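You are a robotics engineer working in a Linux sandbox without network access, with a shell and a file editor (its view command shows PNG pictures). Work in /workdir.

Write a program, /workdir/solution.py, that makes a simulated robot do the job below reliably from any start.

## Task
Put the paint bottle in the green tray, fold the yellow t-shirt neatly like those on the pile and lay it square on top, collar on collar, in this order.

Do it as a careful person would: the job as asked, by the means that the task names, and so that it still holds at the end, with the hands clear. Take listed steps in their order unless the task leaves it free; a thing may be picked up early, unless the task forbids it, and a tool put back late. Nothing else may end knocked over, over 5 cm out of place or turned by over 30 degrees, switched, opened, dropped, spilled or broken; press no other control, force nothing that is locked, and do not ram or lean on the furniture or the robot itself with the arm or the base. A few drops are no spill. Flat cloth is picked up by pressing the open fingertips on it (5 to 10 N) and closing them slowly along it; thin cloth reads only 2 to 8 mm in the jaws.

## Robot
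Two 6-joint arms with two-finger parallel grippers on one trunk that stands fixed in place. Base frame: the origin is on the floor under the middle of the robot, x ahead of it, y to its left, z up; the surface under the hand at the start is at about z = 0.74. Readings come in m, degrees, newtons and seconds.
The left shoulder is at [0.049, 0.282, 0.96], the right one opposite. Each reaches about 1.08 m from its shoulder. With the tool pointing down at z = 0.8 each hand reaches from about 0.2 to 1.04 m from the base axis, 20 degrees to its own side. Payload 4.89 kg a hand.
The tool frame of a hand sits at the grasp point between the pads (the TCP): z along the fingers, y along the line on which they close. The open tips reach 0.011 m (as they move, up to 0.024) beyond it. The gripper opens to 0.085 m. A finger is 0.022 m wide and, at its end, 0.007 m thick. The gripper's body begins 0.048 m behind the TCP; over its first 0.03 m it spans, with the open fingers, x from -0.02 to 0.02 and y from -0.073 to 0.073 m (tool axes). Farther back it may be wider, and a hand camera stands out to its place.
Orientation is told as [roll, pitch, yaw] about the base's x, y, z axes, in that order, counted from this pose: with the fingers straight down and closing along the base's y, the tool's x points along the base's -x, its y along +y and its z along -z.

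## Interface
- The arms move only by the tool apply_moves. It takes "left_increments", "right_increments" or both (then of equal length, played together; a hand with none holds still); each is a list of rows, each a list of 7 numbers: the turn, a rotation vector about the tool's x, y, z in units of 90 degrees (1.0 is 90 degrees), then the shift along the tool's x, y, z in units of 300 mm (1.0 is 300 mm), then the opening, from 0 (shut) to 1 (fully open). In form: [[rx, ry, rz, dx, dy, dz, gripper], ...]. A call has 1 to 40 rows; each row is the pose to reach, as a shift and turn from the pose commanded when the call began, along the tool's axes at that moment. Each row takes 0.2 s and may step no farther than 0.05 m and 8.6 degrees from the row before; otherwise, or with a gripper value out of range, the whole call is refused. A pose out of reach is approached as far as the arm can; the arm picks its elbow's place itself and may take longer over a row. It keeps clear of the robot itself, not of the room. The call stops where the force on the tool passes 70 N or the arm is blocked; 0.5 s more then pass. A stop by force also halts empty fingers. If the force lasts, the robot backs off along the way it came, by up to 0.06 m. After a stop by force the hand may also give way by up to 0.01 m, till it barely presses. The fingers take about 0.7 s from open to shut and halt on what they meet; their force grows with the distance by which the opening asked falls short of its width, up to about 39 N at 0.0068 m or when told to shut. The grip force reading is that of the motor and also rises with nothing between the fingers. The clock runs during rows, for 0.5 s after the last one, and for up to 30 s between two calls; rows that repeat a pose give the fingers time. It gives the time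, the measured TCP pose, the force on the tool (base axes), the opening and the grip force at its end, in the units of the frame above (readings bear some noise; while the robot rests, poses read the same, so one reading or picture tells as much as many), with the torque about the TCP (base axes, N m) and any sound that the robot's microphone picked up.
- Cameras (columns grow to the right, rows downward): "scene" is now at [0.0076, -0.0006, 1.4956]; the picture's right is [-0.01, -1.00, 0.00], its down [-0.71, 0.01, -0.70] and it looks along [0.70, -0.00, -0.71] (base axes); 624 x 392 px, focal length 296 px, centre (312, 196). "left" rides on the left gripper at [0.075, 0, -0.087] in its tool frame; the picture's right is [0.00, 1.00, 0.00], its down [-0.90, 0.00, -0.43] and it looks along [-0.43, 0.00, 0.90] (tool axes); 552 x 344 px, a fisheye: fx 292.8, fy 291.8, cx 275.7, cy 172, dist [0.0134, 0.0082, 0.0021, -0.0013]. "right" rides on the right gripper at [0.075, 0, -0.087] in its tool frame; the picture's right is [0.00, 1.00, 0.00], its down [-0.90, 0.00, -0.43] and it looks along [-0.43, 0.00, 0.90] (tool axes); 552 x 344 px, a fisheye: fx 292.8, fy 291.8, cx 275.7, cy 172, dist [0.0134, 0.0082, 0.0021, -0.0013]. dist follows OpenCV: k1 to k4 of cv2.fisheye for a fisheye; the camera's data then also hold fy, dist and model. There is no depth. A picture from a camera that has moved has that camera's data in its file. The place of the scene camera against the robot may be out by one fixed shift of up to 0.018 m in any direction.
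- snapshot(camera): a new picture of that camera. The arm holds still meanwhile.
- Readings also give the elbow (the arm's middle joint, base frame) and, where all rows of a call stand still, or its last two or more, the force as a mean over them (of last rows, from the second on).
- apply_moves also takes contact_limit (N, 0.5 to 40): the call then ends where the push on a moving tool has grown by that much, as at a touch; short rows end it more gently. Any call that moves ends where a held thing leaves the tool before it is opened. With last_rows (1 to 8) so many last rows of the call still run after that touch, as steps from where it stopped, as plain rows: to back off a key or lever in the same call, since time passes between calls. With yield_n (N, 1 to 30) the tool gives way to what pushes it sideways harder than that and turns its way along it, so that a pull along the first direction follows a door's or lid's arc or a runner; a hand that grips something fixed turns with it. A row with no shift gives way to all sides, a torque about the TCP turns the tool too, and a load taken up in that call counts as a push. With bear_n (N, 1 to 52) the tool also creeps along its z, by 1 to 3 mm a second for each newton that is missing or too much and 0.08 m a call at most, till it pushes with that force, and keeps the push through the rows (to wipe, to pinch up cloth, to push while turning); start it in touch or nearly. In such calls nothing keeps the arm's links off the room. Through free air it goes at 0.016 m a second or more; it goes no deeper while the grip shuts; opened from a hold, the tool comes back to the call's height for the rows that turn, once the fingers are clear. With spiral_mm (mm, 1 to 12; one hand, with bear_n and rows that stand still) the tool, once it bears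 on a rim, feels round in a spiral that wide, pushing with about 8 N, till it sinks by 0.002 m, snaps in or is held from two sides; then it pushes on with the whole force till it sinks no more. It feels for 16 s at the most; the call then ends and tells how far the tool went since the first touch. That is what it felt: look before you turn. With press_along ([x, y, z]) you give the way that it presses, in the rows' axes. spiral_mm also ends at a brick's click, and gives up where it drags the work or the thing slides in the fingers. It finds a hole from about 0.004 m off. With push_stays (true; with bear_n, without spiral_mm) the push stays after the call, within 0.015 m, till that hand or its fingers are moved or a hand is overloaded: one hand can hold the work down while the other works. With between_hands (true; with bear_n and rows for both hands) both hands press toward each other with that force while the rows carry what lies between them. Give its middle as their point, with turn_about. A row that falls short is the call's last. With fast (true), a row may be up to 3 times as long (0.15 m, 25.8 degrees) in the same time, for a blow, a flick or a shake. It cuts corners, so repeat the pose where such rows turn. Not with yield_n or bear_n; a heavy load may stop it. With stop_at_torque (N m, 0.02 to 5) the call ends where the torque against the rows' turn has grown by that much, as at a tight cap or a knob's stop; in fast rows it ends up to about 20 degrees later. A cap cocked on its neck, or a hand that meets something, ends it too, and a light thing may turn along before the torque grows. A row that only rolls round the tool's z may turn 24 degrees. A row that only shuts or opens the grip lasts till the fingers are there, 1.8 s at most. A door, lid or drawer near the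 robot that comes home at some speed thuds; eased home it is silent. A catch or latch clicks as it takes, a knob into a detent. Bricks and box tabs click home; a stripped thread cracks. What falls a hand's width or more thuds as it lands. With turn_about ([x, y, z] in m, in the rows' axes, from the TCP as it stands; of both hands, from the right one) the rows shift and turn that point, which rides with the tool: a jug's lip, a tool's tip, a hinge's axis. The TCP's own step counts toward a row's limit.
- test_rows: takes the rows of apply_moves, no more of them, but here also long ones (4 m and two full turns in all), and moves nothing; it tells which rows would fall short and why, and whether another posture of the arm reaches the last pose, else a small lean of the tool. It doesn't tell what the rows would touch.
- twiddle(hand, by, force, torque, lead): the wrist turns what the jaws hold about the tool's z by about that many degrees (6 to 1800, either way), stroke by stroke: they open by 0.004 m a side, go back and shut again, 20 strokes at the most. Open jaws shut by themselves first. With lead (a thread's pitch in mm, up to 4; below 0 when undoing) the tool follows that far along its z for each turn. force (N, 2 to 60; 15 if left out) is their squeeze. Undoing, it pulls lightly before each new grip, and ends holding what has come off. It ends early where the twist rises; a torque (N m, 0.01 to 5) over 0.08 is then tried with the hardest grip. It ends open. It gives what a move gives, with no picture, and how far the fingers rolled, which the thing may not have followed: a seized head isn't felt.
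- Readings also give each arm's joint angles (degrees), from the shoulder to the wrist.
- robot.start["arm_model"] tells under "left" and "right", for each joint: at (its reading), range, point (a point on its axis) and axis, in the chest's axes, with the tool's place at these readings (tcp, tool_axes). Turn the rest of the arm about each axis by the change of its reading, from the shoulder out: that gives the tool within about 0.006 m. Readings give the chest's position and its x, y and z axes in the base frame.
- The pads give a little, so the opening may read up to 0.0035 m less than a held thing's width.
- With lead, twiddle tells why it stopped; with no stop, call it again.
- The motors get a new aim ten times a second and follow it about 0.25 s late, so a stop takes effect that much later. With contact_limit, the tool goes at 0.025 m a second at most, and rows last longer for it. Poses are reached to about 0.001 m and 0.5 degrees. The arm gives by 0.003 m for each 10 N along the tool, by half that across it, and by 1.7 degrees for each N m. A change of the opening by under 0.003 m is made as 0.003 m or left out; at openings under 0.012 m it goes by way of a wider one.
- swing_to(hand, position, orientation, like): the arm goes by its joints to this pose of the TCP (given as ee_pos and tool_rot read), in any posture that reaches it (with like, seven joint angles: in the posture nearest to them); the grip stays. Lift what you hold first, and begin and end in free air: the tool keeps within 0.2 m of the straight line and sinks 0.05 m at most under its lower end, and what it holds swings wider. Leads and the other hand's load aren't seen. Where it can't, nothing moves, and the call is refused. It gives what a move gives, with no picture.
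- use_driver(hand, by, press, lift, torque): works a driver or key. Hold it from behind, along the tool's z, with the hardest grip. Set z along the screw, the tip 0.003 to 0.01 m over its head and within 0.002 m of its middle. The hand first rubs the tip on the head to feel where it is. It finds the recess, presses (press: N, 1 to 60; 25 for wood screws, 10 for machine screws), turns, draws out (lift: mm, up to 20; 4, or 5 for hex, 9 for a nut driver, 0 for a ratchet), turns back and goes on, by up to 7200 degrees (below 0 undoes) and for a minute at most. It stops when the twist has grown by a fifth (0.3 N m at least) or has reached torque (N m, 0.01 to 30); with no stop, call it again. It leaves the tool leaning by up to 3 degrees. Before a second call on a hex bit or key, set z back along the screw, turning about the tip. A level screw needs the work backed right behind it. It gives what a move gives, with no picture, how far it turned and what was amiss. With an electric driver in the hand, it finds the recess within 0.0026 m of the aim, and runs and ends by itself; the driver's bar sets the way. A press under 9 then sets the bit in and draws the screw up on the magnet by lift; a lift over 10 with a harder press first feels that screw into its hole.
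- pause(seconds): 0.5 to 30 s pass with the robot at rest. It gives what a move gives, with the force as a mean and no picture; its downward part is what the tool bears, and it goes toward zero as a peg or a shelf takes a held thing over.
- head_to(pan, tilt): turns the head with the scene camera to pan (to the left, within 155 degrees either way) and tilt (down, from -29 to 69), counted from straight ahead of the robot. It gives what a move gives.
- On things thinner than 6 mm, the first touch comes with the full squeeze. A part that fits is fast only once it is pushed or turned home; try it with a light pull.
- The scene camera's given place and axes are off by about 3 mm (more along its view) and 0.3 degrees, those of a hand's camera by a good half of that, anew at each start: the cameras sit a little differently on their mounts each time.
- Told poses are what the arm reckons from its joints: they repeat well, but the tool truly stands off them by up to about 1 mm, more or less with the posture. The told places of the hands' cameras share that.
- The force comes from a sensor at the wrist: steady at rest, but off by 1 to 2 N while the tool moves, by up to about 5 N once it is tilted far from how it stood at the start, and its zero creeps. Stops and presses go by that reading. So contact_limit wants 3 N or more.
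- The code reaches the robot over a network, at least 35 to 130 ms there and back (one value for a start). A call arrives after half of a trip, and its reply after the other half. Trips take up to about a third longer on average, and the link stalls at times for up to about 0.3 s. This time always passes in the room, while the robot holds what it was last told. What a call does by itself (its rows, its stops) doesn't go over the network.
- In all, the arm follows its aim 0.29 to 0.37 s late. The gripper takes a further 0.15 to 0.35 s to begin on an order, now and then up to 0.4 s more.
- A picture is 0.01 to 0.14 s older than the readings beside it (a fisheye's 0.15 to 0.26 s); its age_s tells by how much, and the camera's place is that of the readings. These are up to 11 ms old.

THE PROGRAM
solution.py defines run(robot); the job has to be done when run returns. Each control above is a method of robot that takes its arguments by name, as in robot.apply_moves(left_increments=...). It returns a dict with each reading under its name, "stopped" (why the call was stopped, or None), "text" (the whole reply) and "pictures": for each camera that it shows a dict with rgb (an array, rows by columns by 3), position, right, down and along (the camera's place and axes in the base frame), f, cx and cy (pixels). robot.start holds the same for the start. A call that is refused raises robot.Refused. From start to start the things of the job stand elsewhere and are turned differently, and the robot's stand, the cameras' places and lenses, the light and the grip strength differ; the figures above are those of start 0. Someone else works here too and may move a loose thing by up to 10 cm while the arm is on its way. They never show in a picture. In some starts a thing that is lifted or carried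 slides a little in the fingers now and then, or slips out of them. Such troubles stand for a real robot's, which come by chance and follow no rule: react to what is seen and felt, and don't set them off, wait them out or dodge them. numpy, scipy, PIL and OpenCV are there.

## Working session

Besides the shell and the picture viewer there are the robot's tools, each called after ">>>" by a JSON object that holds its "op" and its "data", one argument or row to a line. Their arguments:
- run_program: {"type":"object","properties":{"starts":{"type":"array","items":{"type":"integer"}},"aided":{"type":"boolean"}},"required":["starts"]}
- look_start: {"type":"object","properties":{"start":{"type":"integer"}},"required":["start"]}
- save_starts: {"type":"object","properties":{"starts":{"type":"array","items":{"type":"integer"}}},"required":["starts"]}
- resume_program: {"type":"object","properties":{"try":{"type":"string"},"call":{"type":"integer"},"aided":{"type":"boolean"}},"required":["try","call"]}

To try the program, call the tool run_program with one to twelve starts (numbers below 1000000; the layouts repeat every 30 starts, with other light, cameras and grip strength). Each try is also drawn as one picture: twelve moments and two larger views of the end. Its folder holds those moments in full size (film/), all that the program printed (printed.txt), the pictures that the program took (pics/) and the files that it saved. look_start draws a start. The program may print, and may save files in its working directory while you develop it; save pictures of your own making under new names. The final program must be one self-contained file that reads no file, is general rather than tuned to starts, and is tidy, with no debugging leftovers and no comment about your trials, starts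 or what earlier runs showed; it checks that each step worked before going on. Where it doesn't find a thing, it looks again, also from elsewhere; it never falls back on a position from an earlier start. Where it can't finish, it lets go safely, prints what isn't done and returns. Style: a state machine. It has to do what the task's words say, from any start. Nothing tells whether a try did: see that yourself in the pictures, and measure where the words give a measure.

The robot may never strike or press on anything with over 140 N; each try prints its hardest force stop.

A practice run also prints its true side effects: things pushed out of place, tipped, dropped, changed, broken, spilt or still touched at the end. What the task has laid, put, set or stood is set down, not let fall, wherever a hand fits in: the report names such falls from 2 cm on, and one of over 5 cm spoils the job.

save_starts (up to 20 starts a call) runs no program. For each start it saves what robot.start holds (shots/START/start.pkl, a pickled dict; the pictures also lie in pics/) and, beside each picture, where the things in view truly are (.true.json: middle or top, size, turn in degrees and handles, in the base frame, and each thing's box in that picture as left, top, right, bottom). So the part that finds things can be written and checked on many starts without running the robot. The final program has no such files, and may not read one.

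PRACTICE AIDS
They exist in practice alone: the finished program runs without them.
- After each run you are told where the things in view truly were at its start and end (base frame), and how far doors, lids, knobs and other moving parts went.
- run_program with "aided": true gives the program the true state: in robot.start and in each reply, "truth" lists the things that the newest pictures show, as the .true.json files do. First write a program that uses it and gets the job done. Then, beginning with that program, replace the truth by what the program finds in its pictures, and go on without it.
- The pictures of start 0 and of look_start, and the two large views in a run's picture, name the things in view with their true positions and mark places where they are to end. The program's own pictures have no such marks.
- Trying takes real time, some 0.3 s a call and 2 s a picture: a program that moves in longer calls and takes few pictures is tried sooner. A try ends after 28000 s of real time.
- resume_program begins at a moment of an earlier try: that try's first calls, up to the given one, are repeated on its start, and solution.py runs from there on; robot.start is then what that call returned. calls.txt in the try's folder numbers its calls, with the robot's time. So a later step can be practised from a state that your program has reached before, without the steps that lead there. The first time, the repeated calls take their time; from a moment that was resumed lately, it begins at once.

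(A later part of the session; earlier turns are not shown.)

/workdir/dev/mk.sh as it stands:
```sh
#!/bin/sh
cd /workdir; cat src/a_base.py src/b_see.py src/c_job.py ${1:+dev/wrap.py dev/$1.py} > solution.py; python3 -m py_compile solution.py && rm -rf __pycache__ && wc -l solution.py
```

```bash
cd /workdir; sh dev/mk.sh; diff dev/final_030.py solution.py; cat solution.py | sed -n 1,320p
```

```text
937 solution.py
539c539
< BERTHS = (0.225, 0.21, 0.2, 0.195)
---
> BERTHS = (0.225, 0.21)
542,543c542,543
< # The packet is pinched this far from its fold and this widely, and drawn at this height.
< DRAW_BITE, DRAW_GAP, DRAW_HEIGHT = 0.03, 0.034, 0.108
---
> # The packet is pinched this far from its fold, left of its middle and widely, and drawn at this height.
> DRAW_BITE, DRAW_ASIDE, DRAW_GAP, DRAW_HEIGHT = 0.03, 0.004, 0.034, 0.108
583c583
<     first, last = hem.lean(lean), hem.lean(30, toward)
---
>     first, last = hem.lean(lean), hem.lean(max(30, lean), toward)
600c600,601
<     for shift in wanted + np.array(sorted(np.arange(-0.1, 0.05, 0.01), key=abs)):
---
>     shifts = wanted + np.array(sorted(np.arange(-0.1, 0.05, 0.01), key=abs))
>     for (least_lean, most_lean), shift in product(((8, 30), (32, 36), (38, 44)), shifts):
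602c603
<         for lean in range(8, 33, 2):
---
>         for lean in range(least_lean, most_lean + 1, 2):
624,626c625,630
< def slide_path(places, u=0.0, most_lean=44):
<     """The open right hand on the packet at each of its places, turning with it; None if out of reach."""
<     def path(lean, aside):
---
> def slide_path(places, holds=((0.0, 44), (-0.03, 44), (-0.055, 50))):
>     """The open right hand on the packet at each of its places, turning with it; None if out of reach.
> 
>     Each of the holds tells where along the packet the hand presses and how far it may lean there.
>     """
>     def path(u, lean, aside):
631,632c635,636
<     return first_in_reach("right", (path(lean, aside) for lean in range(26, most_lean + 1, 2)
<                                     for aside in range(12, 70, 4)))
---
>     return first_in_reach("right", (path(u, lean, aside) for u, most_lean in holds
>                                     for lean in range(26, most_lean + 1, 2) for aside in range(12, 70, 4)))
635c639
< def draw_path(packet, pile, most_lean=26):
---
> def draw_path(packet, pile, most_lean=38):
637c641
<     fold = packet.moved(DRAW_BITE - packet.length / 2)
---
>     fold, line = packet.moved(DRAW_BITE - packet.length / 2, DRAW_ASIDE), pile.moved(0, DRAW_ASIDE)
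641,643c645,647
<         poses = [(fold.at(0, 0, 0.025), max(15, lean + 2)), (fold.at(-0.01, 0, 0.8 * DRAW_HEIGHT), 30),
<                  (pile.at(0.12, 0, DRAW_HEIGHT), 30), (pile.at(0, 0, DRAW_HEIGHT), 30),
<                  (pile.at(end + 0.02, 0, 0.072), 30), (pile.at(end, 0, 0.058), 45)]
---
>         poses = [(fold.at(0, 0, 0.025), max(15, lean + 2)), (fold.at(-0.01, 0, 0.8 * DRAW_HEIGHT), max(30, lean + 2)),
>                  (line.at(0.12, 0, DRAW_HEIGHT), max(30, lean + 2)), (line.at(0, 0, DRAW_HEIGHT), 30),
>                  (line.at(end + 0.02, 0, 0.072), 30), (line.at(end, 0, 0.058), 45)]
667,673c671,677
<     def drawable(u):
<         there = replace(packet, **vars(pile.moved(u)))
<         return slide_path([there], most_lean=28) and draw_path(there, pile, most_lean=16)
< 
<     stop = next(filter(drawable, BERTHS[:-2]), BERTHS[-3])
<     entry = next((u for u in BERTHS if u <= stop and slide_path([pile.moved(u, LANE)], most_lean=28)), BERTHS[-1])
<     return entry, stop
---
>     def handy(u, v=0.0):
>         return slide_path([pile.moved(u, v)], holds=[(0.0, 28)])
> 
>     far, near = BERTHS
>     roomy = handy(far) and draw_path(replace(packet, **vars(pile.moved(far))), pile, most_lean=16)
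>     stop = far if roomy else near
>     return next((u for u in (stop, near, 0.2) if handy(u, LANE)), 0.195), stop
864c868
<         self.arms.stroke(required(slide_path(places) or slide_path(places, -0.03)))
---
>         self.arms.stroke(required(slide_path(places)))
"""Put the paint bottle in the green tray, fold the yellow t-shirt and lay it on the pile.

The shirt stays face up throughout. Both hands fold its sides under, then its lower half. The
right hand slides the packet behind the pile's collar end and draws it up onto the pile by its
fold. Each state of the job begins with a look at what the state before it has left.
"""
from collections import Counter
from dataclasses import dataclass, replace
from itertools import product
from typing import NamedTuple

import cv2
import numpy as np
from scipy.spatial.transform import Rotation

UP = np.array([0.0, 0.0, 1.0])
TABLE = 0.74

HANDS = ("left", "right")
SIDE = {"left": 1, "right": -1}
ARM_BASE = {hand: np.array([0.06, 0.42 * SIDE[hand], 0.96]) for hand in HANDS}
ARM_SPAN = 0.81
ARM_OFFSET = 0.134
WRIST_RANGE = 169
TOOL_DOWN = np.diag([-1.0, 1.0, -1.0])
CAMERA_IN_TOOL = np.array([0.075, 0.0, -0.087])
OPEN = 0.085
TRAVEL_HEIGHT = TABLE + 0.19
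CLOTH_FORCE = 6


class Setback(Exception):
    """A step went wrong in a way that a new look and another try may mend."""


class Impasse(Exception):
    """The job cannot go on."""


# ------------------------------------------------------------------------------------- geometry

def heading(degrees):
    return np.array([np.cos(np.radians(degrees)), np.sin(np.radians(degrees)), 0.0])


def bearing(vector):
    return np.degrees(np.arctan2(vector[1], vector[0]))


def wrap(degrees):
    return (degrees + 180) % 360 - 180


@dataclass(frozen=True, order=True)
class Place:
    """A frame on the table: u runs along its yaw, v to the left of that."""
    x: float
    y: float
    yaw: float

    def at(self, u=0.0, v=0.0, height=0.0):
        origin = np.array([self.x, self.y, TABLE + height])
        return origin + u * heading(self.yaw) + v * heading(self.yaw + 90)

    def moved(self, u=0.0, v=0.0):
        return Place(*self.at(u, v)[:2], self.yaw)

    def facing(self, yaw):
        return Place(self.x, self.y, wrap(yaw))

    def local(self, other):
        offset = other.at() - self.at()
        return offset @ heading(self.yaw), offset @ heading(self.yaw + 90)

    def distance(self, other):
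        return np.hypot(*self.local(other))

    def lean(self, degrees, toward=0.0):
        return degrees * heading(self.yaw + toward)


class Pose(NamedTuple):
    """A hand's pose. The yaw is not wrapped, so it also tells which way the wrist is wound.

    The lean is a level vector: the fingers are tipped toward it by its length in degrees.
    """
    tcp: np.ndarray
    yaw: float
    lean: np.ndarray
    gap: float

    @property
    def axes(self):
        tip_over = Rotation.from_rotvec(np.radians(np.cross(self.lean, UP)))
        return (tip_over * Rotation.from_euler("z", self.yaw, degrees=True)).as_matrix() @ TOOL_DOWN

    def shifted(self, offset):
        return self._replace(tcp=self.tcp + offset)

    def withdrawn(self, length):
        return self.shifted(-length * self.axes[:, 2])

    def opened(self, gap):
        return self._replace(gap=gap)

    def closed_by(self, share):
        """With the fingers shut by a share and their ends kept at the same depth."""
        gap = self.gap * (1 - share)
        return self.opened(gap).withdrawn(finger_length(gap) - finger_length(self.gap))

    def toward(self, other, share):
        return Pose(*(a + share * (b - a) for a, b in zip(self, other)))


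def finger_length(gap):
    """How far the finger ends reach beyond the TCP."""
    return 0.024 - 2.65 * max(0.0, gap - 0.015) ** 2


def tips_at(point, yaw, lean, gap=0.0):
    """The pose that has the finger ends' middle over a point and their lowest edge at its height."""
    pose = Pose(point, yaw, lean, gap).withdrawn(finger_length(gap))
    slope = np.abs(pose.axes[2])
    return pose.shifted((0.011 * slope[0] + 0.007 * slope[1]) * UP)


def azimuth(hand, point):
    """The direction of the plane that the arm bends in when its wrist is over a point."""
    way = point - ARM_BASE[hand]
    return bearing(way) + SIDE[hand] * np.degrees(np.arcsin(min(1.0, ARM_OFFSET / np.hypot(*way[:2]))))


def camera_on_top(hand, direction, lean):
    """Yaw and lean that tip the fingers toward a direction with the camera on their upper side."""
    return direction + SIDE[hand] * 180, lean * heading(direction)


def outward(hand, point, lean):
    """The same, tipped away from the shoulder."""
    return camera_on_top(hand, azimuth(hand, point) - SIDE[hand] * 15, lean)


def overstretch(hand, pose):
    """By how much the way to the first wrist joint is longer than the upper arm and forearm."""
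    fingers = pose.axes[:, 2]
    wrist = pose.tcp - 0.242 * fingers
    across = heading(azimuth(hand, wrist) + 90)
    link = np.cross(fingers, across)
    joint = wrist - 0.1 * link / np.linalg.norm(link) + SIDE[hand] * ARM_OFFSET * across
    return np.linalg.norm(joint - ARM_BASE[hand]) - ARM_SPAN


def reaches(hand, *poses):
    return all(overstretch(hand, pose) <= 0
               and abs(azimuth(hand, pose.withdrawn(0.242).tcp) - pose.yaw) <= WRIST_RANGE for pose in poses)


def first_in_reach(hand, paths):
    """The first of some lists of poses that the hand reaches throughout, or None."""
    return next((path for path in paths if reaches(hand, *path)), None)


def raised(hand, pose, rise):
    """The pose higher up, and drawn in if the reach needs it."""
    pose = pose.shifted(rise * UP)
    return pose.shifted(-1.2 * max(0.0, overstretch(hand, pose)) * heading(azimuth(hand, pose.tcp)))


def above(hand, pose):
    return raised(hand, pose, max(0.0, TRAVEL_HEIGHT - pose.tcp[2]))


# ----------------------------------------------------------------------------------------- arms

class Arms:
    """Plays paths of absolute poses through the robot's relative rows."""

    def __init__(self, robot):
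        self.robot = robot
        self.reading = robot.start
        self.pose = {hand: Pose(UP, 0.0, 0 * UP, min(OPEN, self.gap(hand))) for hand in HANDS}
        for hand in HANDS:
            self.measure(hand)

    def gap(self, hand):
        return self.reading[hand + "_finger_gap"]

    def measure(self, hand):
        """Take the measured pose for the commanded one."""
        tcp = np.array(self.reading[hand + "_ee_pos"])
        turn = Rotation.from_euler("xyz", self.reading[hand + "_tool_rot"], degrees=True)
        fingers = turn.apply(-UP)
        lean = np.degrees(np.arccos(min(1.0, -fingers[2]))) * heading(bearing(fingers))
        level = Rotation.from_rotvec(np.radians(np.cross(UP, lean))) * turn
        wound = azimuth(hand, tcp - 0.242 * fingers) + SIDE[hand] * self.reading[hand + "_joint angles"][-1]
        yaw = wound + wrap(bearing(level.apply(heading(0))) - wound)
        self.pose[hand] = Pose(tcp, yaw, lean, self.pose[hand].gap)

    def row(self, hand, pose):
        start = self.pose[hand]
        turn = Rotation.from_matrix(start.axes.T @ pose.axes).as_rotvec() / (np.pi / 2)
        shift = start.axes.T @ (pose.tcp - start.tcp) / 0.3
        return [float(x) for x in (*turn, *shift, np.clip(pose.gap / OPEN, 0, 1))]

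    def move(self, *legs, step=0.04, turn=7.5, **options):
        """Go through legs, each {hand: pose}. Returns why the move was stopped, or None."""
        now = {hand: self.pose[hand] for hand in HANDS if any(hand in leg for leg in legs)}
        path = []
        for leg in legs:
            goal = {**now, **leg}
            rows = max(max(np.linalg.norm(goal[h].tcp - now[h].tcp) / step,
                           (abs(goal[h].yaw - now[h].yaw) + np.linalg.norm(goal[h].lean - now[h].lean)) / turn)
                       for h in now)
            rows = max(1, int(np.ceil(rows)))
            path += [{h: now[h].toward(goal[h], (k + 1) / rows) for h in now} for k in range(rows)]
            now = goal
        for first in range(0, len(path), 40):
            part = path[first:first + 40]
            increments = {h + "_increments": [self.row(h, poses[h]) for poses in part] for h in now}
            self.reading = self.robot.apply_moves(**increments, **options)
            self.pose.update(part[-1])
            if self.reading["stopped"]:
                break
        for hand in now:
            missed = np.linalg.norm(self.pose[hand].tcp - self.reading[hand + "_ee_pos"]) > 0.008
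            if missed or self.reading["stopped"] or "bear_n" in options:
                self.measure(hand)
        return self.reading["stopped"]

    def go(self, *legs, **options):
        """A move that is meant to run to its end."""
        stopped = self.move(*legs, **options)
        if stopped:
            raise Setback(stopped)

    def travel(self, **poses):
        """Bring empty hands over everything to poses in free air, in turn. A hand with none parks."""
        legs = [{hand: above(hand, self.pose[hand]) for hand in HANDS}]
        for hand in HANDS:
            if hand not in poses:
                spot = np.array([0.55, 0.5 * SIDE[hand], TABLE + 0.26])
                legs.append({hand: Pose(spot, 60.0 * SIDE[hand], 0 * UP, OPEN)})
        self.go(*legs, *[{hand: above(hand, pose)} for hand, pose in poses.items()], poses)

    def picture(self, hand):
        self.reading = self.robot.pause(seconds=0.5)
        self.measure(hand)
        return self.robot.snapshot(camera=hand)["pictures"][hand]

    def look_down(self, place, height):
        """A picture from as nearly above a place as a hand can bring its camera."""
        hand = "left" if place.y > 0.1 else "right"
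        for short in np.arange(0.0, 0.5, 0.01):
            camera = place.at(height=height) - short * heading(bearing(place.at() - ARM_BASE[hand]))
            pose = Pose(camera, *outward(hand, camera, 15 + np.degrees(np.arctan2(short, height))), OPEN)
            pose = pose.shifted(-pose.axes @ CAMERA_IN_TOOL)
            if reaches(hand, pose):
                self.travel(**{hand: pose})
                return self.picture(hand)
        raise Impasse("a thing is too far away to look at")

    def press(self, poses, force=CLOTH_FORCE):
        """Come down on cloth at poses that just touch it, and bear on it."""
        self.go(*[{h: raised(h, pose, rise) for h, pose in poses.items()} for rise in (0.05, 0.015, 0.0)])
        self.go(*[poses] * 3, bear_n=force)

    def stroke(self, path, force=CLOTH_FORCE):
        """Press the right hand's fingers on cloth and take them along a path at that depth."""
        self.travel(right=raised("right", path[0], 0.06))
        self.press({"right": path[0]}, force)
        sunk = self.pose["right"].tcp - path[0].tcp - 0.0005 * force * UP
        self.go(*({"right": pose.shifted(sunk)} for pose in path), step=0.015, turn=4)

    def pinch(self, poses, drift=0 * UP):
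        """Press the open fingertips on cloth and close them along it, their middle going by drift."""
        self.press(poses)
        for _ in range(2):
            start = {h: self.pose[h].opened(min(poses[h].gap, self.gap(h))) for h in poses}
            rows = int(max(pose.gap for pose in start.values()) / 0.006) + 1
            shares = np.minimum(1.0, np.arange(1, rows + 3) / rows)
            legs = [{h: pose.closed_by(share).shifted(share * drift + 0.0002 * k * pose.axes[:, 1])
                     for h, pose in start.items()} for k, share in enumerate(shares)]
            if not self.move(*legs, bear_n=CLOTH_FORCE):
                break
            drift = 0 * UP
        self.check_cloth(poses)

    def check_cloth(self, hands):
        if not all(0.0015 < self.gap(hand) < 0.02 for hand in hands):
            raise Setback("the cloth is not in the fingers")

    def release(self, hands, back, gap=0.04):
        """Open the fingers while they draw back out of the fold that they have laid, then rise."""
        start = {hand: self.pose[hand] for hand in hands}
        stages = [(1 / 3, 0.001), (2 / 3, 0.002), (1, 0.003), (1, 0.005), (1, 0.008), (1, 0.06)]
        if self.move(*[{h: pose.shifted(share * back + rise * UP).opened(share * gap) for h, pose in start.items()}
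                       for share, rise in stages], step=0.025):
            self.let_go()

    def let_go(self):
        """Lower whatever is held till it rests, open the fingers and rise."""
        for hand in HANDS:
            self.measure(hand)
        holding = [hand for hand in HANDS if self.pose[hand].gap < 0.001 < self.gap(hand)]
        if holding:
            self.move({h: self.pose[h].shifted((TABLE + 0.03 - self.pose[h].tcp[2]) * UP) for h in holding},
                      step=0.01, contact_limit=5)
        self.move(*[{h: self.pose[h].opened(max(0.06, self.pose[h].gap)) for h in HANDS}] * 4)
        self.move({hand: above(hand, self.pose[hand]) for hand in HANDS})


# ------------------------------------------------------------------------------------ perception

def mirrored(half, middle=0.0):
    return np.array(half + [(u, -v) for u, v in reversed(half)]) - (middle, 0.0)


# Outlines as (u, v) about their middles. The hem lies HEM before the shirt's middle.
HEM = 0.178
SLEEVE_END = 0.215
```

```bash
cd /workdir; sed -n 321,640p solution.py
```

```text
COLLAR = [(0.345, 0.055), (0.356, 0.047), (0.343, 0.025)]
SHIRT = mirrored([(0.0, 0.135), (0.204, 0.135), (0.19, 0.172), (0.266, SLEEVE_END), (0.336, 0.08)] + COLLAR, HEM)
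STRIP = mirrored([(0.0, 0.078), (0.337, 0.073)] + COLLAR, HEM)
PACKET = mirrored([(-0.086, 0.068), (-0.074, 0.079), (0.064, 0.081), (0.078, 0.066)])
TRAY = mirrored([(-0.075, 0.055), (0.075, 0.055)])

# How high the outlines of the folded things lie.
PACKET_LEVEL, PILE_LEVEL, STACK_LEVEL = 0.012, 0.033, 0.048

# The bottle's parts from the foot up: heights and radii at both ends, and how red the part is.
# The label covers only a share of the body.
BOTTLE_RADIUS = 0.019
BOTTLE_PARTS = [((0.0, 0.012), (0.019, 0.019), 1.0), ((0.012, 0.061), (0.0195, 0.0195), 0.35),
                ((0.061, 0.066), (0.019, 0.019), 1.0), ((0.066, 0.082), (0.019, 0.013), 1.0),
                ((0.082, 0.1), (0.013, 0.013), 0.0)]


@dataclass(frozen=True, order=True)
class Bottle(Place):
    """The bottle's middle; if it lies, the yaw points to its cap."""
    upright: bool


@dataclass(frozen=True, order=True)
class Folded(Place):
    """The middle of a folded shirt, with the yaw toward its collar, its size, print and border."""
    length: float
    width: float
    mark: Place
    border: list

    def border_from(self, place):
        """The u and v of the border in a place's frame."""
        return np.transpose([place.local(point) for point in self.border])


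def project(picture, points):
    """Where points lie in a picture of a hand's fisheye camera."""
    offset = points - np.array(picture["position"])
    x, y, z = (offset @ np.array(picture[axis]) for axis in ("right", "down", "along"))
    radius = np.hypot(x, y) + 1e-9
    angle = np.arctan2(radius, z)
    scale = angle * np.polyval([*picture["dist"][::-1], 1.0], angle ** 2) / radius
    column = picture["cx"] + picture["f"] * x * scale
    row = picture["cy"] + picture["fy"] * y * scale
    return (column - 0.5).astype(np.float32), (row - 0.5).astype(np.float32)


class TopView:
    """A picture redrawn on a square of a level plane, with rows along u and columns along v."""

    def __init__(self, picture, place, half, height, pixel=0.002):
        self.place, self.height, self.pixel, self.middle = place, height, pixel, int(round(half / pixel))
        steps = (np.arange(2 * self.middle + 1) - self.middle) * pixel
        self.u, self.v = np.meshgrid(steps, steps, indexing="ij")
        points = place.at(self.u[..., None], self.v[..., None], height)
        smooth = cv2.GaussianBlur(np.asarray(picture["rgb"], np.float32), (0, 0), 0.7)
        red, green, blue = cv2.split(cv2.remap(smooth, *project(picture, points), cv2.INTER_LINEAR))
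        self.warmth, self.blueness = red - green, blue - red
        self.redness = np.maximum(0, red - 2 * green + np.minimum(green, blue))
        self.green = (green > red + 25) & (green > blue + 15)
        self.table = (blue > red + 12) & (blue > 60) & ~self.green
        light = np.median(blue[self.table]) if self.table.any() else 150
        self.cloth = (red > blue - 4) & (red > 0.9 * green) & (green > 0.78 * red) & (red > 0.7 * light)

    def spot(self, row, column):
        return self.place.moved((row - self.middle) * self.pixel, (column - self.middle) * self.pixel)

    def fill(self, points, half):
        """A mask of the given half width in pixels with a polygon of (u, v) about its middle."""
        corners = np.round((points[:, ::-1] / self.pixel + half) * 16).astype(np.int32)
        return cv2.fillPoly(np.zeros((2 * half + 1,) * 2, np.uint8), [corners], 1, shift=4)

    def peak(self, evidence, template, allowed=True):
        response = cv2.filter2D(evidence, -1, template, borderType=cv2.BORDER_CONSTANT) * allowed
        row, column = np.unravel_index(np.argmax(response), response.shape)
        return float(response[row, column]), self.spot(row, column)

    def match(self, inside, outline, yaws, slack, allowed=True):
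        """Fit an outline to the border between a mask and the table. Gives (score up to 1, place)."""
        evidence = inside.astype(np.float32) - self.table
        half = int((np.linalg.norm(outline, axis=1).max() + 3 * slack) / self.pixel)

        def attempt(yaw):
            turn = Rotation.from_euler("z", yaw - self.place.yaw, degrees=True).as_matrix()[:2, :2]
            mask = self.fill(outline @ turn.T, half)
            depth = (cv2.distanceTransform(mask, cv2.DIST_L2, 5)
                     - cv2.distanceTransform(1 - mask, cv2.DIST_L2, 5)) * self.pixel / slack
            template = depth * np.exp(-depth ** 2 / 2)
            score, spot = self.peak(evidence, template / np.abs(template).sum(), allowed)
            return score, spot.facing(yaw)

        coarse = max(attempt(yaw) for yaw in yaws)[1].yaw
        near = [attempt(coarse + turn) for turn in range(-5, 6)]
        curve = np.polyfit(range(-5, 6), [score for score, _ in near], 2)
        return attempt(coarse + np.clip(-curve[1] / (2 * curve[0]), -5, 5)) if curve[0] < 0 else max(near)

    def cloth_border(self):
        """The u and v of the border of the largest patch of cloth."""
        mask = cv2.morphologyEx(self.cloth.astype(np.uint8), cv2.MORPH_OPEN, np.ones((5, 5)))
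        borders = cv2.findContours(mask, cv2.RETR_EXTERNAL, cv2.CHAIN_APPROX_NONE)[0]
        columns, rows = max(borders, key=cv2.contourArea)[:, 0].T
        return self.u[rows, columns], self.v[rows, columns]


def below_camera(picture):
    return Place(*picture["position"][:2], 0.0)


def find_spread(picture, outline, height, slack):
    """The middle of the flat shirt or of the strip, with the yaw toward the collar."""
    view = TopView(picture, below_camera(picture), 0.6, height, 0.004)
    rough = view.match(view.cloth, outline, range(0, 360, 6), 0.013)[1]
    view = TopView(picture, rough, 0.28, height)
    score, place = view.match(view.cloth, outline, [rough.yaw], slack)
    return place if score > 0.6 else None


def find_print(picture, near, height):
    """The middle between the red and the blue hand, with the yaw toward the collar."""
    view = TopView(picture, near, 0.07, height, 0.001)
    on_cloth = cv2.morphologyEx(view.cloth.astype(np.uint8), cv2.MORPH_CLOSE, np.ones((41, 41))) > 0
    palm = cv2.getStructuringElement(cv2.MORPH_ELLIPSE, (23, 23)).astype(np.float32)
    central = on_cloth & (np.hypot(view.u, view.v) < 0.062)
    (red_score, red), (blue_score, blue) = (view.peak(tint, palm / palm.sum(), central)
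                                            for tint in (view.warmth, view.blueness))
    if min(red_score, blue_score) < 12 or not 0.035 < red.distance(blue) < 0.065:
        return None
    return Place(*(red.at() + blue.at())[:2] / 2, wrap(bearing(red.at() - blue.at()) - 90))


def find_folded(picture, height, not_at=None):
    view = TopView(picture, below_camera(picture), 0.62, height, 0.004)
    allowed = True
    if not_at:
        u, v = view.place.local(not_at)
        allowed = np.hypot(view.u - u, view.v - v) > 0.13
    rough = view.match(view.cloth, PACKET, range(0, 180, 6), 0.013, allowed)[1]
    mark = find_print(picture, rough, height + 0.008)
    if mark is None:
        return None
    view = TopView(picture, rough.facing(mark.yaw), 0.14, height, 0.001)
    score, place = view.match(view.cloth, PACKET, mark.yaw + np.arange(-12, 13, 4), 0.011)
    if score < 0.55:
        return None
    u, v = TopView(picture, place, 0.14, height, 0.001).cloth_border()
    fold, collar = u[np.abs(v) < 0.02].min(), u.max()
    border = [place.moved(*point) for point in zip(u, v)]
    return Folded(*place.at((fold + collar) / 2)[:2], place.yaw, collar - fold, np.ptp(v), mark, border)


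def find_tray(picture, least=0.6):
    """The tray's middle, with the yaw along its long side."""
    view = TopView(picture, below_camera(picture), 0.6, 0.014, 0.003)
    score, tray = view.match(view.green, TRAY, range(0, 180, 8), 0.008)
    return tray if score > least else None


def bottle_parts(picture, bottle, height):
    """The outlines of the bottle's parts as seen on a level plane, farthest first."""
    camera = np.array(picture["position"])
    along, across = (UP, heading(bottle.yaw)) if bottle.upright else (heading(bottle.yaw), UP)
    foot = bottle.at() if bottle.upright else bottle.at(-0.05, 0, BOTTLE_RADIUS)
    angles = np.linspace(0, 2 * np.pi, 20, endpoint=False)[:, None]
    ring = np.cos(angles) * across + np.sin(angles) * np.cross(along, across)
    parts = []
    for ends, radii, red in BOTTLE_PARTS:
        rays = np.vstack([foot + end * along + radius * ring for end, radius in zip(ends, radii)]) - camera
        flat = camera + rays * (TABLE + height - camera[2]) / rays[:, 2:] - bottle.at()
        hull = cv2.convexHull(flat[:, :2].astype(np.float32))[:, 0]
        parts.append((np.linalg.norm(rays.mean(axis=0)), hull, red))
    return [part[1:] for part in sorted(parts, key=lambda part: -part[0])]


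def match_bottle(picture, view, guess):
    """Shift a guess to where the view's red fits the bottle's best. Gives (correlation, bottle)."""
    half = int(0.07 / view.pixel)
    template = np.zeros((2 * half + 1,) * 2, np.float32)
    for hull, red in bottle_parts(picture, guess, view.height):
        template[view.fill(hull, half) > 0] = red
    response = cv2.matchTemplate(view.redness, cv2.GaussianBlur(template, (0, 0), 1.0), cv2.TM_CCOEFF_NORMED)
    row, column = np.unravel_index(np.argmax(response), response.shape)
    spot = view.spot(row + half, column + half)
    return float(response[row, column]), replace(guess, x=spot.x, y=spot.y)


def find_bottle(picture):
    """Try a standing and a lying bottle at each red patch of about the right size."""
    view = TopView(picture, below_camera(picture), 0.5, 0.04)
    patches = cv2.dilate((view.redness > 55).astype(np.uint8), np.ones((7, 7)))
    _, _, stats, middles = cv2.connectedComponentsWithStats(patches)
    fits = [(0.0, None)]
    for area, (column, row) in zip(stats[1:, cv2.CC_STAT_AREA], middles[1:]):
        if 100 < area < 2500:
            spot = view.spot(row, column)
            for upright, height, yaws in ((True, 0.06, [0]), (False, BOTTLE_RADIUS, range(-180, 180, 10))):
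                wide = TopView(picture, spot, 0.12, height)
                rough = max(match_bottle(picture, wide, Bottle(spot.x, spot.y, yaw, upright)) for yaw in yaws)[1]
                fits.append(match_bottle(picture, TopView(picture, rough.facing(0), 0.08, height, 0.001), rough))
    score, bottle = max(fits, key=lambda fit: fit[0])
    return bottle if score > 0.74 else None

# ---------------------------------------------------------------------------------------- paths

# The bottle is carried high enough to clear the tray's rim even if it slides down in the fingers.
GRIP_HEIGHT, LYING_GRIP_HEIGHT, CARRY_HEIGHT = 0.05, 0.031, 0.055

# For each hand: how far from the hem it holds, the fold lines to the right and left of the
# shirt's middle there, and the way it leans to keep clear of the other hand.
SIDE_FOLDS = {"left": (0.018, 0.064, 0.084, -45), "right": (0.316, 0.074, 0.078, 15)}
SIDE_DRIFT = (-0.02, -0.015)

# The cross fold: where the hands pinch and how widely, and how high and far they take the cloth.
HALF_U, HALF_V, HALF_GAP = 0.17, 0.048, 0.06
HALF_SLIDE, HALF_LIFT, HALF_FORTH, HALF_BACK = 0.04, 0.095, 0.02, 0.17

# The packet passes this far beside the pile's middle, and then behind the pile.
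LANE = 0.19
BERTHS = (0.225, 0.21)
SLIDE_TWIST = 3

# The packet is pinched this far from its fold, left of its middle and widely, and drawn at this height.
DRAW_BITE, DRAW_ASIDE, DRAW_GAP, DRAW_HEIGHT = 0.03, 0.004, 0.034, 0.108

# Where a shirt's middle lies from its print, and how high the stack is under a press.
PRINT_BACK, PRINT_ASIDE, PRINT_TWIST, STACK_TOP = 0.027, 0.002, 2, 0.049

# What overhangs a side of the pile by more than this is pushed in, at this height.
MOST_OVERHANG, TUCK_HEIGHT = 0.012, 0.042


def bottle_hold(hand, place, lean, height=CARRY_HEIGHT):
    """The pose that holds the upright bottle with its foot at a height over a place."""
    point = place.at(height=GRIP_HEIGHT + height)
    return Pose(point, *outward(hand, point, lean), 0.0)


def bottle_grip(hand, bottle, lean):
    """The grip after which the hand, brought to the given lean, has the bottle upright."""
    if bottle.upright:
        return bottle_hold(hand, bottle, lean, 0.0)
    away = azimuth(hand, bottle.at())
    to_foot = away + wrap(bottle.yaw + 180 - away)
    return Pose(bottle.at(height=LYING_GRIP_HEIGHT), to_foot, (90 - lean) * heading(to_foot), 0.0)


def bottle_carrier(bottle, goals):
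    """The hand and lean that take the bottle to the first goal that can be reached, and that goal."""
    for goal, lean, hand in product(goals, (45, 55) if bottle.upright else (55, 65, 75), ("right", "left")):
        grip = bottle_grip(hand, bottle, lean)
        if reaches(hand, grip, grip.withdrawn(0.07), bottle_hold(hand, bottle, lean), bottle_hold(hand, goal, lean)):
            return hand, lean, goal
    raise Impasse("the paint bottle is out of reach")


def side_path(hand, shirt, shift, lean):
    """Pinch on the right fold line, hang the shirt, lay its left flap down and turn it over that.

    The right flap hangs below the fingers and so ends up underneath as well.
    """
    u, right, left, toward = SIDE_FOLDS[hand]
    hem = shirt.moved(-HEM)
    first, last = hem.lean(lean), hem.lean(max(30, lean), toward)
    crease = shift + left
    hang = crease - (SLEEVE_END - left) - 0.04
    top, width = 0.212 + right, right + left - 0.024
    points = [(hang, top - 0.02), (hang - 0.005, top), (hang + 0.01, top - 0.022), (crease + 0.012, width + 0.003)]
    points += [(crease - (width + 0.005) * np.sin(angle), 0.012 + (width - 0.012) * np.cos(angle))
               for angle in np.radians(np.arange(10, 91, 10))]
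    return [tips_at(hem.at(u, -right, 0.004), hem.yaw, first, 0.04),
            tips_at(hem.at(u, 0.01 - right, 0.06), hem.yaw, 0.6 * first + 0.4 * last),
            tips_at(hem.at(u, 0.03 - right, 0.15), hem.yaw, last),
            *(tips_at(hem.at(u + SIDE_DRIFT[0], v, height), hem.yaw, last) for v, height in points)]


def side_paths(shirt, bottle, pile):
    """Both hands' paths and the strip's place, with room beside it for the cross fold."""
    least, most = shirt.local(pile)[1] + 0.26, shirt.local(bottle)[1] - 0.24
    wanted = np.clip(0.0, least - SIDE_DRIFT[1], most - SIDE_DRIFT[1])
    shifts = wanted + np.array(sorted(np.arange(-0.1, 0.05, 0.01), key=abs))
    for (least_lean, most_lean), shift in product(((8, 30), (32, 36), (38, 44)), shifts):
        strip = shirt.moved(SIDE_DRIFT[0], SIDE_DRIFT[1] + shift)
        for lean in range(least_lean, most_lean + 1, 2):
            paths = {"left": side_path("left", shirt, shift, max(8, lean - 6)),
                     "right": side_path("right", shirt, shift, lean)}
            if all(reaches(hand, *paths[hand], *half_path(hand, strip)) for hand in HANDS):
                return paths, strip
    raise Impasse("the t-shirt is out of reach")


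def half_path(hand, strip):
    """Pinch halfway along the strip, lift it and lay the collar half back over the lower one."""
    hem, v, yaw = strip.moved(-HEM), HALF_V * SIDE[hand], strip.yaw - 90 * SIDE[hand]
    inward = strip.lean(28, -90 * SIDE[hand])
    start = HALF_U + HALF_SLIDE
    end = start + HALF_FORTH - HALF_BACK
    points = [(start, 0.006, 14), (start, 0.05, 14), (start + 0.3 * HALF_FORTH, HALF_LIFT, 18),
              (start + HALF_FORTH, HALF_LIFT, 18), (end + HALF_LIFT + 0.01, HALF_LIFT - 0.005, 22),
              (end + 0.025, 0.04, 22), (end, 0.018, 22)]
    return [tips_at(hem.at(HALF_U - 0.03, 0.1 * SIDE[hand], 0.12), yaw, inward, HALF_GAP),
            tips_at(hem.at(HALF_U, v, 0.004), yaw, inward, HALF_GAP),
            *(tips_at(hem.at(u, v, height), yaw, inward + strip.lean(lean)) for u, height, lean in points)]


def slide_path(places, holds=((0.0, 44), (-0.03, 44), (-0.055, 50))):
    """The open right hand on the packet at each of its places, turning with it; None if out of reach.

    Each of the holds tells where along the packet the hand presses and how far it may lean there.
    """
    def path(u, lean, aside):
        turn = azimuth("right", places[0].at(u)) + aside - places[0].yaw
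        return [tips_at(place.at(u, 0, 0.006), *camera_on_top("right", place.yaw + turn, lean), OPEN)
                for place in places]

    return first_in_reach("right", (path(u, lean, aside) for u, most_lean in holds
                                    for lean in range(26, most_lean + 1, 2) for aside in range(12, 70, 4)))


def draw_path(packet, pile, most_lean=38):
    """Pinch the packet's fold and draw it up on the pile, high enough not to drag the pile along."""
```

```bash
cd /workdir; sed -n 641,940p solution.py
```

```text
    fold, line = packet.moved(DRAW_BITE - packet.length / 2, DRAW_ASIDE), pile.moved(0, DRAW_ASIDE)
    end = DRAW_BITE - 0.015 - pile.length / 2

    def path(lean):
        poses = [(fold.at(0, 0, 0.025), max(15, lean + 2)), (fold.at(-0.01, 0, 0.8 * DRAW_HEIGHT), max(30, lean + 2)),
                 (line.at(0.12, 0, DRAW_HEIGHT), max(30, lean + 2)), (line.at(0, 0, DRAW_HEIGHT), 30),
                 (line.at(end + 0.02, 0, 0.072), 30), (line.at(end, 0, 0.058), 45)]
        return [tips_at(fold.at(-DRAW_GAP / 2, 0, 0.004), fold.yaw - 90, fold.lean(lean), DRAW_GAP),
                tips_at(fold.at(0, 0, 0.006), fold.yaw - 90, fold.lean(lean)),
                *(tips_at(point, pile.yaw - 90, pile.lean(tilt)) for point, tilt in poses)]

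    return first_in_reach("right", map(path, range(8, most_lean + 1, 2)))


def stack_path(stops):
    """The right hand across the stack at each of some places and openings."""
    return first_in_reach("right", ([tips_at(place.at(height=STACK_TOP), place.yaw, place.lean(lean), gap)
                                     for place, gap in stops] for lean in range(6, 40, 2)))


def tuck_path(pile, u, v):
    """The shut right hand comes down beside an overhang and pushes it in over the pile's edge."""
    beside, inside = v + np.copysign(0.02, v), np.copysign(pile.width / 2 - 0.003, v)
    points = [(beside, 0.09), (beside, TUCK_HEIGHT), (inside, TUCK_HEIGHT), (beside, TUCK_HEIGHT), (beside, 0.09)]
    return first_in_reach("right", ([tips_at(pile.at(u, *point), pile.yaw, pile.lean(lean)) for point in points]
                                    for lean in range(0, 40, 2)))


def berths(pile, packet):
    """How far behind the pile's middle the packet turns into the lane, and where it stops."""
    def handy(u, v=0.0):
        return slide_path([pile.moved(u, v)], holds=[(0.0, 28)])

    far, near = BERTHS
    roomy = handy(far) and draw_path(replace(packet, **vars(pile.moved(far))), pile, most_lean=16)
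    stop = far if roomy else near
    return next((u for u in (stop, near, 0.2) if handy(u, LANE)), 0.195), stop


def berth_error(pile, packet):
    """How far the packet lies from its place behind the pile, in units of what does no harm."""
    u, v = pile.moved(berths(pile, packet)[1]).local(packet)
    return max(-u / 0.008, u / 0.02, abs(v) / 0.012, abs(wrap(packet.yaw - pile.yaw)) / 5)


def required(path):
    if path is None:
        raise Impasse("the folded t-shirt is out of reach")
    return path


# ------------------------------------------------------------------------------------------ job

TABLE_VIEWS = [Place(0.8, y, 0.0) for y in (-0.1, -0.45, 0.25, -0.7, 0.5)]
MOST_VISITS, MOST_TOUCHES = 8, 5
NEAT = 0.025
PUT, FOLD, STACK = "put the paint bottle in the tray", "fold the t-shirt", "lay the t-shirt square on the pile"


class Job:
    """Each state is a method that returns the next state, or None when the job is done."""

    def __init__(self, robot):
        self.arms = Arms(robot)
        self.not_done = [PUT, FOLD, STACK]
        self.seen, self.visits = {}, Counter()
        self.finders = {
            "paint bottle": (find_bottle, 0.3),
            "tray": (find_tray, 0.3),
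            "flat t-shirt": (lambda picture: find_spread(picture, SHIRT, 0.004, 0.008), 0.47),
            "strip": (lambda picture: find_spread(picture, STRIP, 0.01, 0.011), 0.47),
            "packet": (lambda picture: find_folded(picture, PACKET_LEVEL, self.seen["pile"]), 0.32),
            "pile": (lambda picture: find_folded(picture, PILE_LEVEL, self.seen.get("packet")), 0.34),
            "stack": (lambda picture: find_folded(picture, STACK_LEVEL), 0.36)}

    def search(self, name):
        """Look from above where a thing is expected, then from around there, then all along the table."""
        find, height = self.finders[name]
        near = self.seen[name].facing(0)
        for place in [near, near.moved(0.02, 0.08), near.moved(-0.06, -0.08), *TABLE_VIEWS]:
            found = find(self.arms.look_down(place, height if place is near else height + 0.07))
            if found and found.distance(place) > 0.035:
                found = find(self.arms.look_down(found, height)) or found
            if found:
                self.seen[name] = found
                return found
        return None

    def locate(self, name):
        found = self.search(name)
        if found is None:
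            raise Impasse(f"no {name} was found")
        return found

    def survey(self):
        missing = ["paint bottle", "tray", "flat t-shirt", "pile"]
        for height in (0.47, 0.36):
            for place in TABLE_VIEWS:
                picture = self.arms.look_down(place, height)
                self.seen.update({name: self.finders[name][0](picture) for name in missing})
                missing = [name for name in missing if self.seen[name] is None]
                if not missing:
                    return self.move_bottle
        raise Impasse(f"no {' and no '.join(missing)} was found")

    # The bottle

    def bottle_in_tray(self):
        tray, bottle = self.locate("tray"), self.locate("paint bottle")
        u, v = tray.local(bottle)
        return bottle.upright and abs(u) < 0.055 and abs(v) < 0.035

    def move_bottle(self):
        if self.bottle_in_tray():
            self.not_done.remove(PUT)
            return self.fold_sides if self.not_done else self.park
        tray, bottle = self.seen["tray"], self.seen["paint bottle"]
        halfway = bottle.moved(*np.divide(bottle.local(tray), 2))
        hand, lean, goal = bottle_carrier(bottle, [tray, halfway, bottle])
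        grip = bottle_grip(hand, bottle, lean)
        self.grip_bottle(hand, grip)
        self.carry(hand, raised(hand, grip, CARRY_HEIGHT))
        self.carry(hand, bottle_hold(hand, bottle, lean))
        if goal is tray:
            goal = self.carry_over_tray(hand, lean)
        else:
            self.carry_to(hand, goal, lean)
        self.set_down(hand, bottle_hold(hand, goal, lean, -0.008))
        return self.move_bottle

    def grip_bottle(self, hand, grip):
        """Look once more from close by, then come in along the fingers and close them."""
        self.arms.travel(**{hand: raised(hand, grip.opened(0.07).withdrawn(0.11), 0.0)})
        bottle = find_bottle(self.arms.picture(hand))
        if bottle and bottle.distance(self.seen["paint bottle"]) > 0.012:
            self.seen["paint bottle"] = bottle
            raise Setback("the paint bottle is no longer where it was")
        self.arms.go({hand: grip.opened(0.07).withdrawn(0.07)}, {hand: grip.opened(0.07)}, step=0.01, contact_limit=7)
        self.carry(hand, grip)

    def carry(self, hand, pose):
        stopped = self.arms.move({hand: pose}, step=0.03)
        self.seen["paint bottle"] = Place(*self.arms.pose[hand].tcp[:2], 0.0)
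        if stopped or not 0.033 < self.arms.gap(hand) < 0.045:
            raise Setback(stopped or "the paint bottle's body is not in the fingers")

    def carry_to(self, hand, goal, lean):
        """Go in short legs, and check the hold after each."""
        start = self.seen["paint bottle"]
        legs = int(start.distance(goal) / 0.15) + 1
        for share in np.arange(1, legs + 1) / legs:
            self.carry(hand, bottle_hold(hand, start.moved(*share * np.array(start.local(goal))), lean))

    def carry_over_tray(self, hand, lean):
        """Stop short of the tray, see where it stands now, and go over it."""
        tray, bottle = self.seen["tray"], self.seen["paint bottle"]
        beside = tray.facing(bearing(bottle.at() - tray.at())).moved(min(0.14, tray.distance(bottle)))
        self.carry_to(hand, beside, lean)
        tray = self.seen["tray"] = find_tray(self.arms.picture(hand), least=0.35) or tray
        if not reaches(hand, bottle_hold(hand, tray, lean)):
            raise Setback("the tray is out of this hand's reach")
        self.carry_to(hand, tray, lean)
        return tray

    def set_down(self, hand, lowest):
        self.arms.move({hand: lowest}, step=0.004, contact_limit=4)
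        resting = self.arms.pose[hand]
        self.arms.go({hand: resting.opened(0.045)}, {hand: resting.opened(0.07)},
                     {hand: resting.opened(0.07).withdrawn(0.07)})

    # The shirt

    def follow(self, paths, step):
        """Take cloth that the hands hold along their paths together."""
        self.arms.go(*(dict(zip(paths, poses)) for poses in zip(*paths.values())), step=step)
        self.arms.check_cloth(paths)

    def resume_fold(self, before, after):
        """The shirt as it is before a fold, or None if a try that was cut short may have made the fold."""
        return self.search(before) if after in self.seen else self.locate(before)

    def fold_sides(self):
        shirt = self.resume_fold("flat t-shirt", "strip")
        if shirt is None:
            return self.fold_in_half
        paths, self.seen["strip"] = side_paths(shirt, self.seen["paint bottle"], self.seen["pile"])
        grips = {hand: path.pop(0) for hand, path in paths.items()}
        self.arms.travel(right=raised("right", grips["right"], 0.1),
                         left=raised("left", grips["left"].shifted(shirt.at(-0.04, 0.03) - shirt.at()), 0.1))
        self.arms.pinch(grips)
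        self.follow(paths, 0.025)
        self.arms.release(HANDS, -0.0225 * heading(shirt.yaw + 90), 0.045)
        return self.fold_in_half

    def fold_in_half(self):
        strip = self.resume_fold("strip", "packet")
        if strip is None:
            return self.check_fold
        self.seen["packet"] = strip.moved(HALF_SLIDE + HALF_FORTH - HALF_BACK + 0.05)
        paths = {hand: half_path(hand, strip) for hand in ("right", "left")}
        self.arms.travel(**{hand: path.pop(0) for hand, path in paths.items()})
        self.arms.pinch({hand: path.pop(0) for hand, path in paths.items()})
        self.follow(paths, 0.025)
        self.arms.release(HANDS, -0.02 * heading(strip.yaw) + 0.007 * UP)
        return self.check_fold

    def check_fold(self):
        packet, pile = self.locate("packet"), self.locate("pile")
        if max(abs(packet.length - pile.length), abs(packet.width - pile.width)) > 0.04:
            raise Impasse("the folded t-shirt is not the size of those on the pile")
        self.not_done.remove(FOLD)
        return self.slide_packet

    def slide_packet(self):
        """Slide the packet past the pile's side and in behind its collar end."""
        pile, packet = self.seen["pile"], self.locate("packet")
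        if berth_error(pile, packet) < (1 if self.visits[self.slide_packet] < 6 else 1.6):
            return self.stack_packet
        entry, stop = berths(pile, packet)
        u, v = pile.local(packet)
        if v < 0.1:
            places = [packet, pile.moved(stop)]
        elif u > entry - 0.03:
            places = [packet, pile.moved(entry, v), pile.moved(stop).facing(pile.yaw + SLIDE_TWIST)]
        else:
            places = [packet, pile.moved(entry, LANE)]
        self.seen["packet"] = places[-1]
        self.arms.stroke(required(slide_path(places)))
        return self.slide_packet

    def stack_packet(self):
        pile, packet = self.locate("pile"), self.locate("packet")
        if berth_error(pile, packet) > 2:
            return self.slide_packet
        path = required(draw_path(packet, pile))
        self.arms.travel(right=raised("right", path[0], 0.07))
        self.arms.pinch({"right": path[0]}, (DRAW_GAP / 2 - 0.002) * heading(packet.yaw))
        self.follow({"right": path[2:]}, 0.015)
        self.arms.release(["right"], -0.026 * heading(pile.yaw) + 0.012 * UP)
        self.seen["stack"] = pile
        return self.square_stack

    def square_stack(self):
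        """Slide the shirt on the pile till collar lies on collar, and push in what sticks out at a side."""
        stack, pile = self.locate("stack"), self.seen["pile"]
        shirt = stack.mark.facing(stack.mark.yaw - PRINT_TWIST).moved(PRINT_BACK, -PRINT_ASIDE)
        u, v = stack.border_from(pile)
        farthest = v[np.argmax(np.abs(v))]
        if self.visits[self.square_stack] > MOST_TOUCHES:
            return self.smooth_stack
        if max(shirt.moved(end).distance(pile.moved(end)) for end in (-0.05, 0.08)) > 0.008:
            self.arms.stroke(required(stack_path([(shirt.moved(0.01), OPEN), (pile.moved(0.01), OPEN)])), 3)
        elif abs(farthest) > pile.width / 2 + MOST_OVERHANG:
            path = required(tuck_path(pile, u[np.abs(v - farthest) < 0.004].mean(), farthest))
            self.arms.travel(right=path[0])
            self.arms.go(*({"right": pose} for pose in path[1:]), step=0.007)
        else:
            return self.smooth_stack
        return self.square_stack

    def smooth_stack(self):
        """Spread the fingers lightly over the ridge that the pinch has left."""
        ridge = self.seen["pile"].moved(-0.05)
        self.arms.stroke(required(stack_path([(ridge, gap) for gap in np.arange(0.045, 0.076, 0.005)])), 1.5)
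        return self.check_stack

    def check_stack(self):
        """See that the shirt covers the pile, then once more that the bottle is in the tray."""
        stack, pile = self.locate("stack"), self.seen["pile"]
        u, v = stack.border_from(pile)
        overhang = max(np.abs(u).max() - pile.length / 2, np.abs(v).max() - pile.width / 2)
        if max(overhang, stack.mark.distance(pile.mark)) > NEAT:
            raise Impasse("the t-shirt does not lie square on the pile")
        self.not_done = [PUT]
        return self.move_bottle

    def park(self):
        self.arms.travel()


def run(robot):
    job = Job(robot)
    state = job.survey
    try:
        while state:
            job.visits[state] += 1
            if job.visits[state] > MOST_VISITS:
                raise Impasse(f"{state.__name__} keeps failing")
            try:
                state = state()
            except Setback as setback:
                print(f"Trying again: {setback}")
                job.arms.let_go()
    except (Impasse, robot.Refused) as reason:
        print(f"Giving up: {reason}")
        job.arms.let_go()
    print("Not done: " + "; ".join(job.not_done) if job.not_done else "Done.")
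```

```bash
cd /workdir; cp solution.py dev/final_031.py; ls runs | tail -3
```

```text
030_start3028
030_start3045
030_start3075
```

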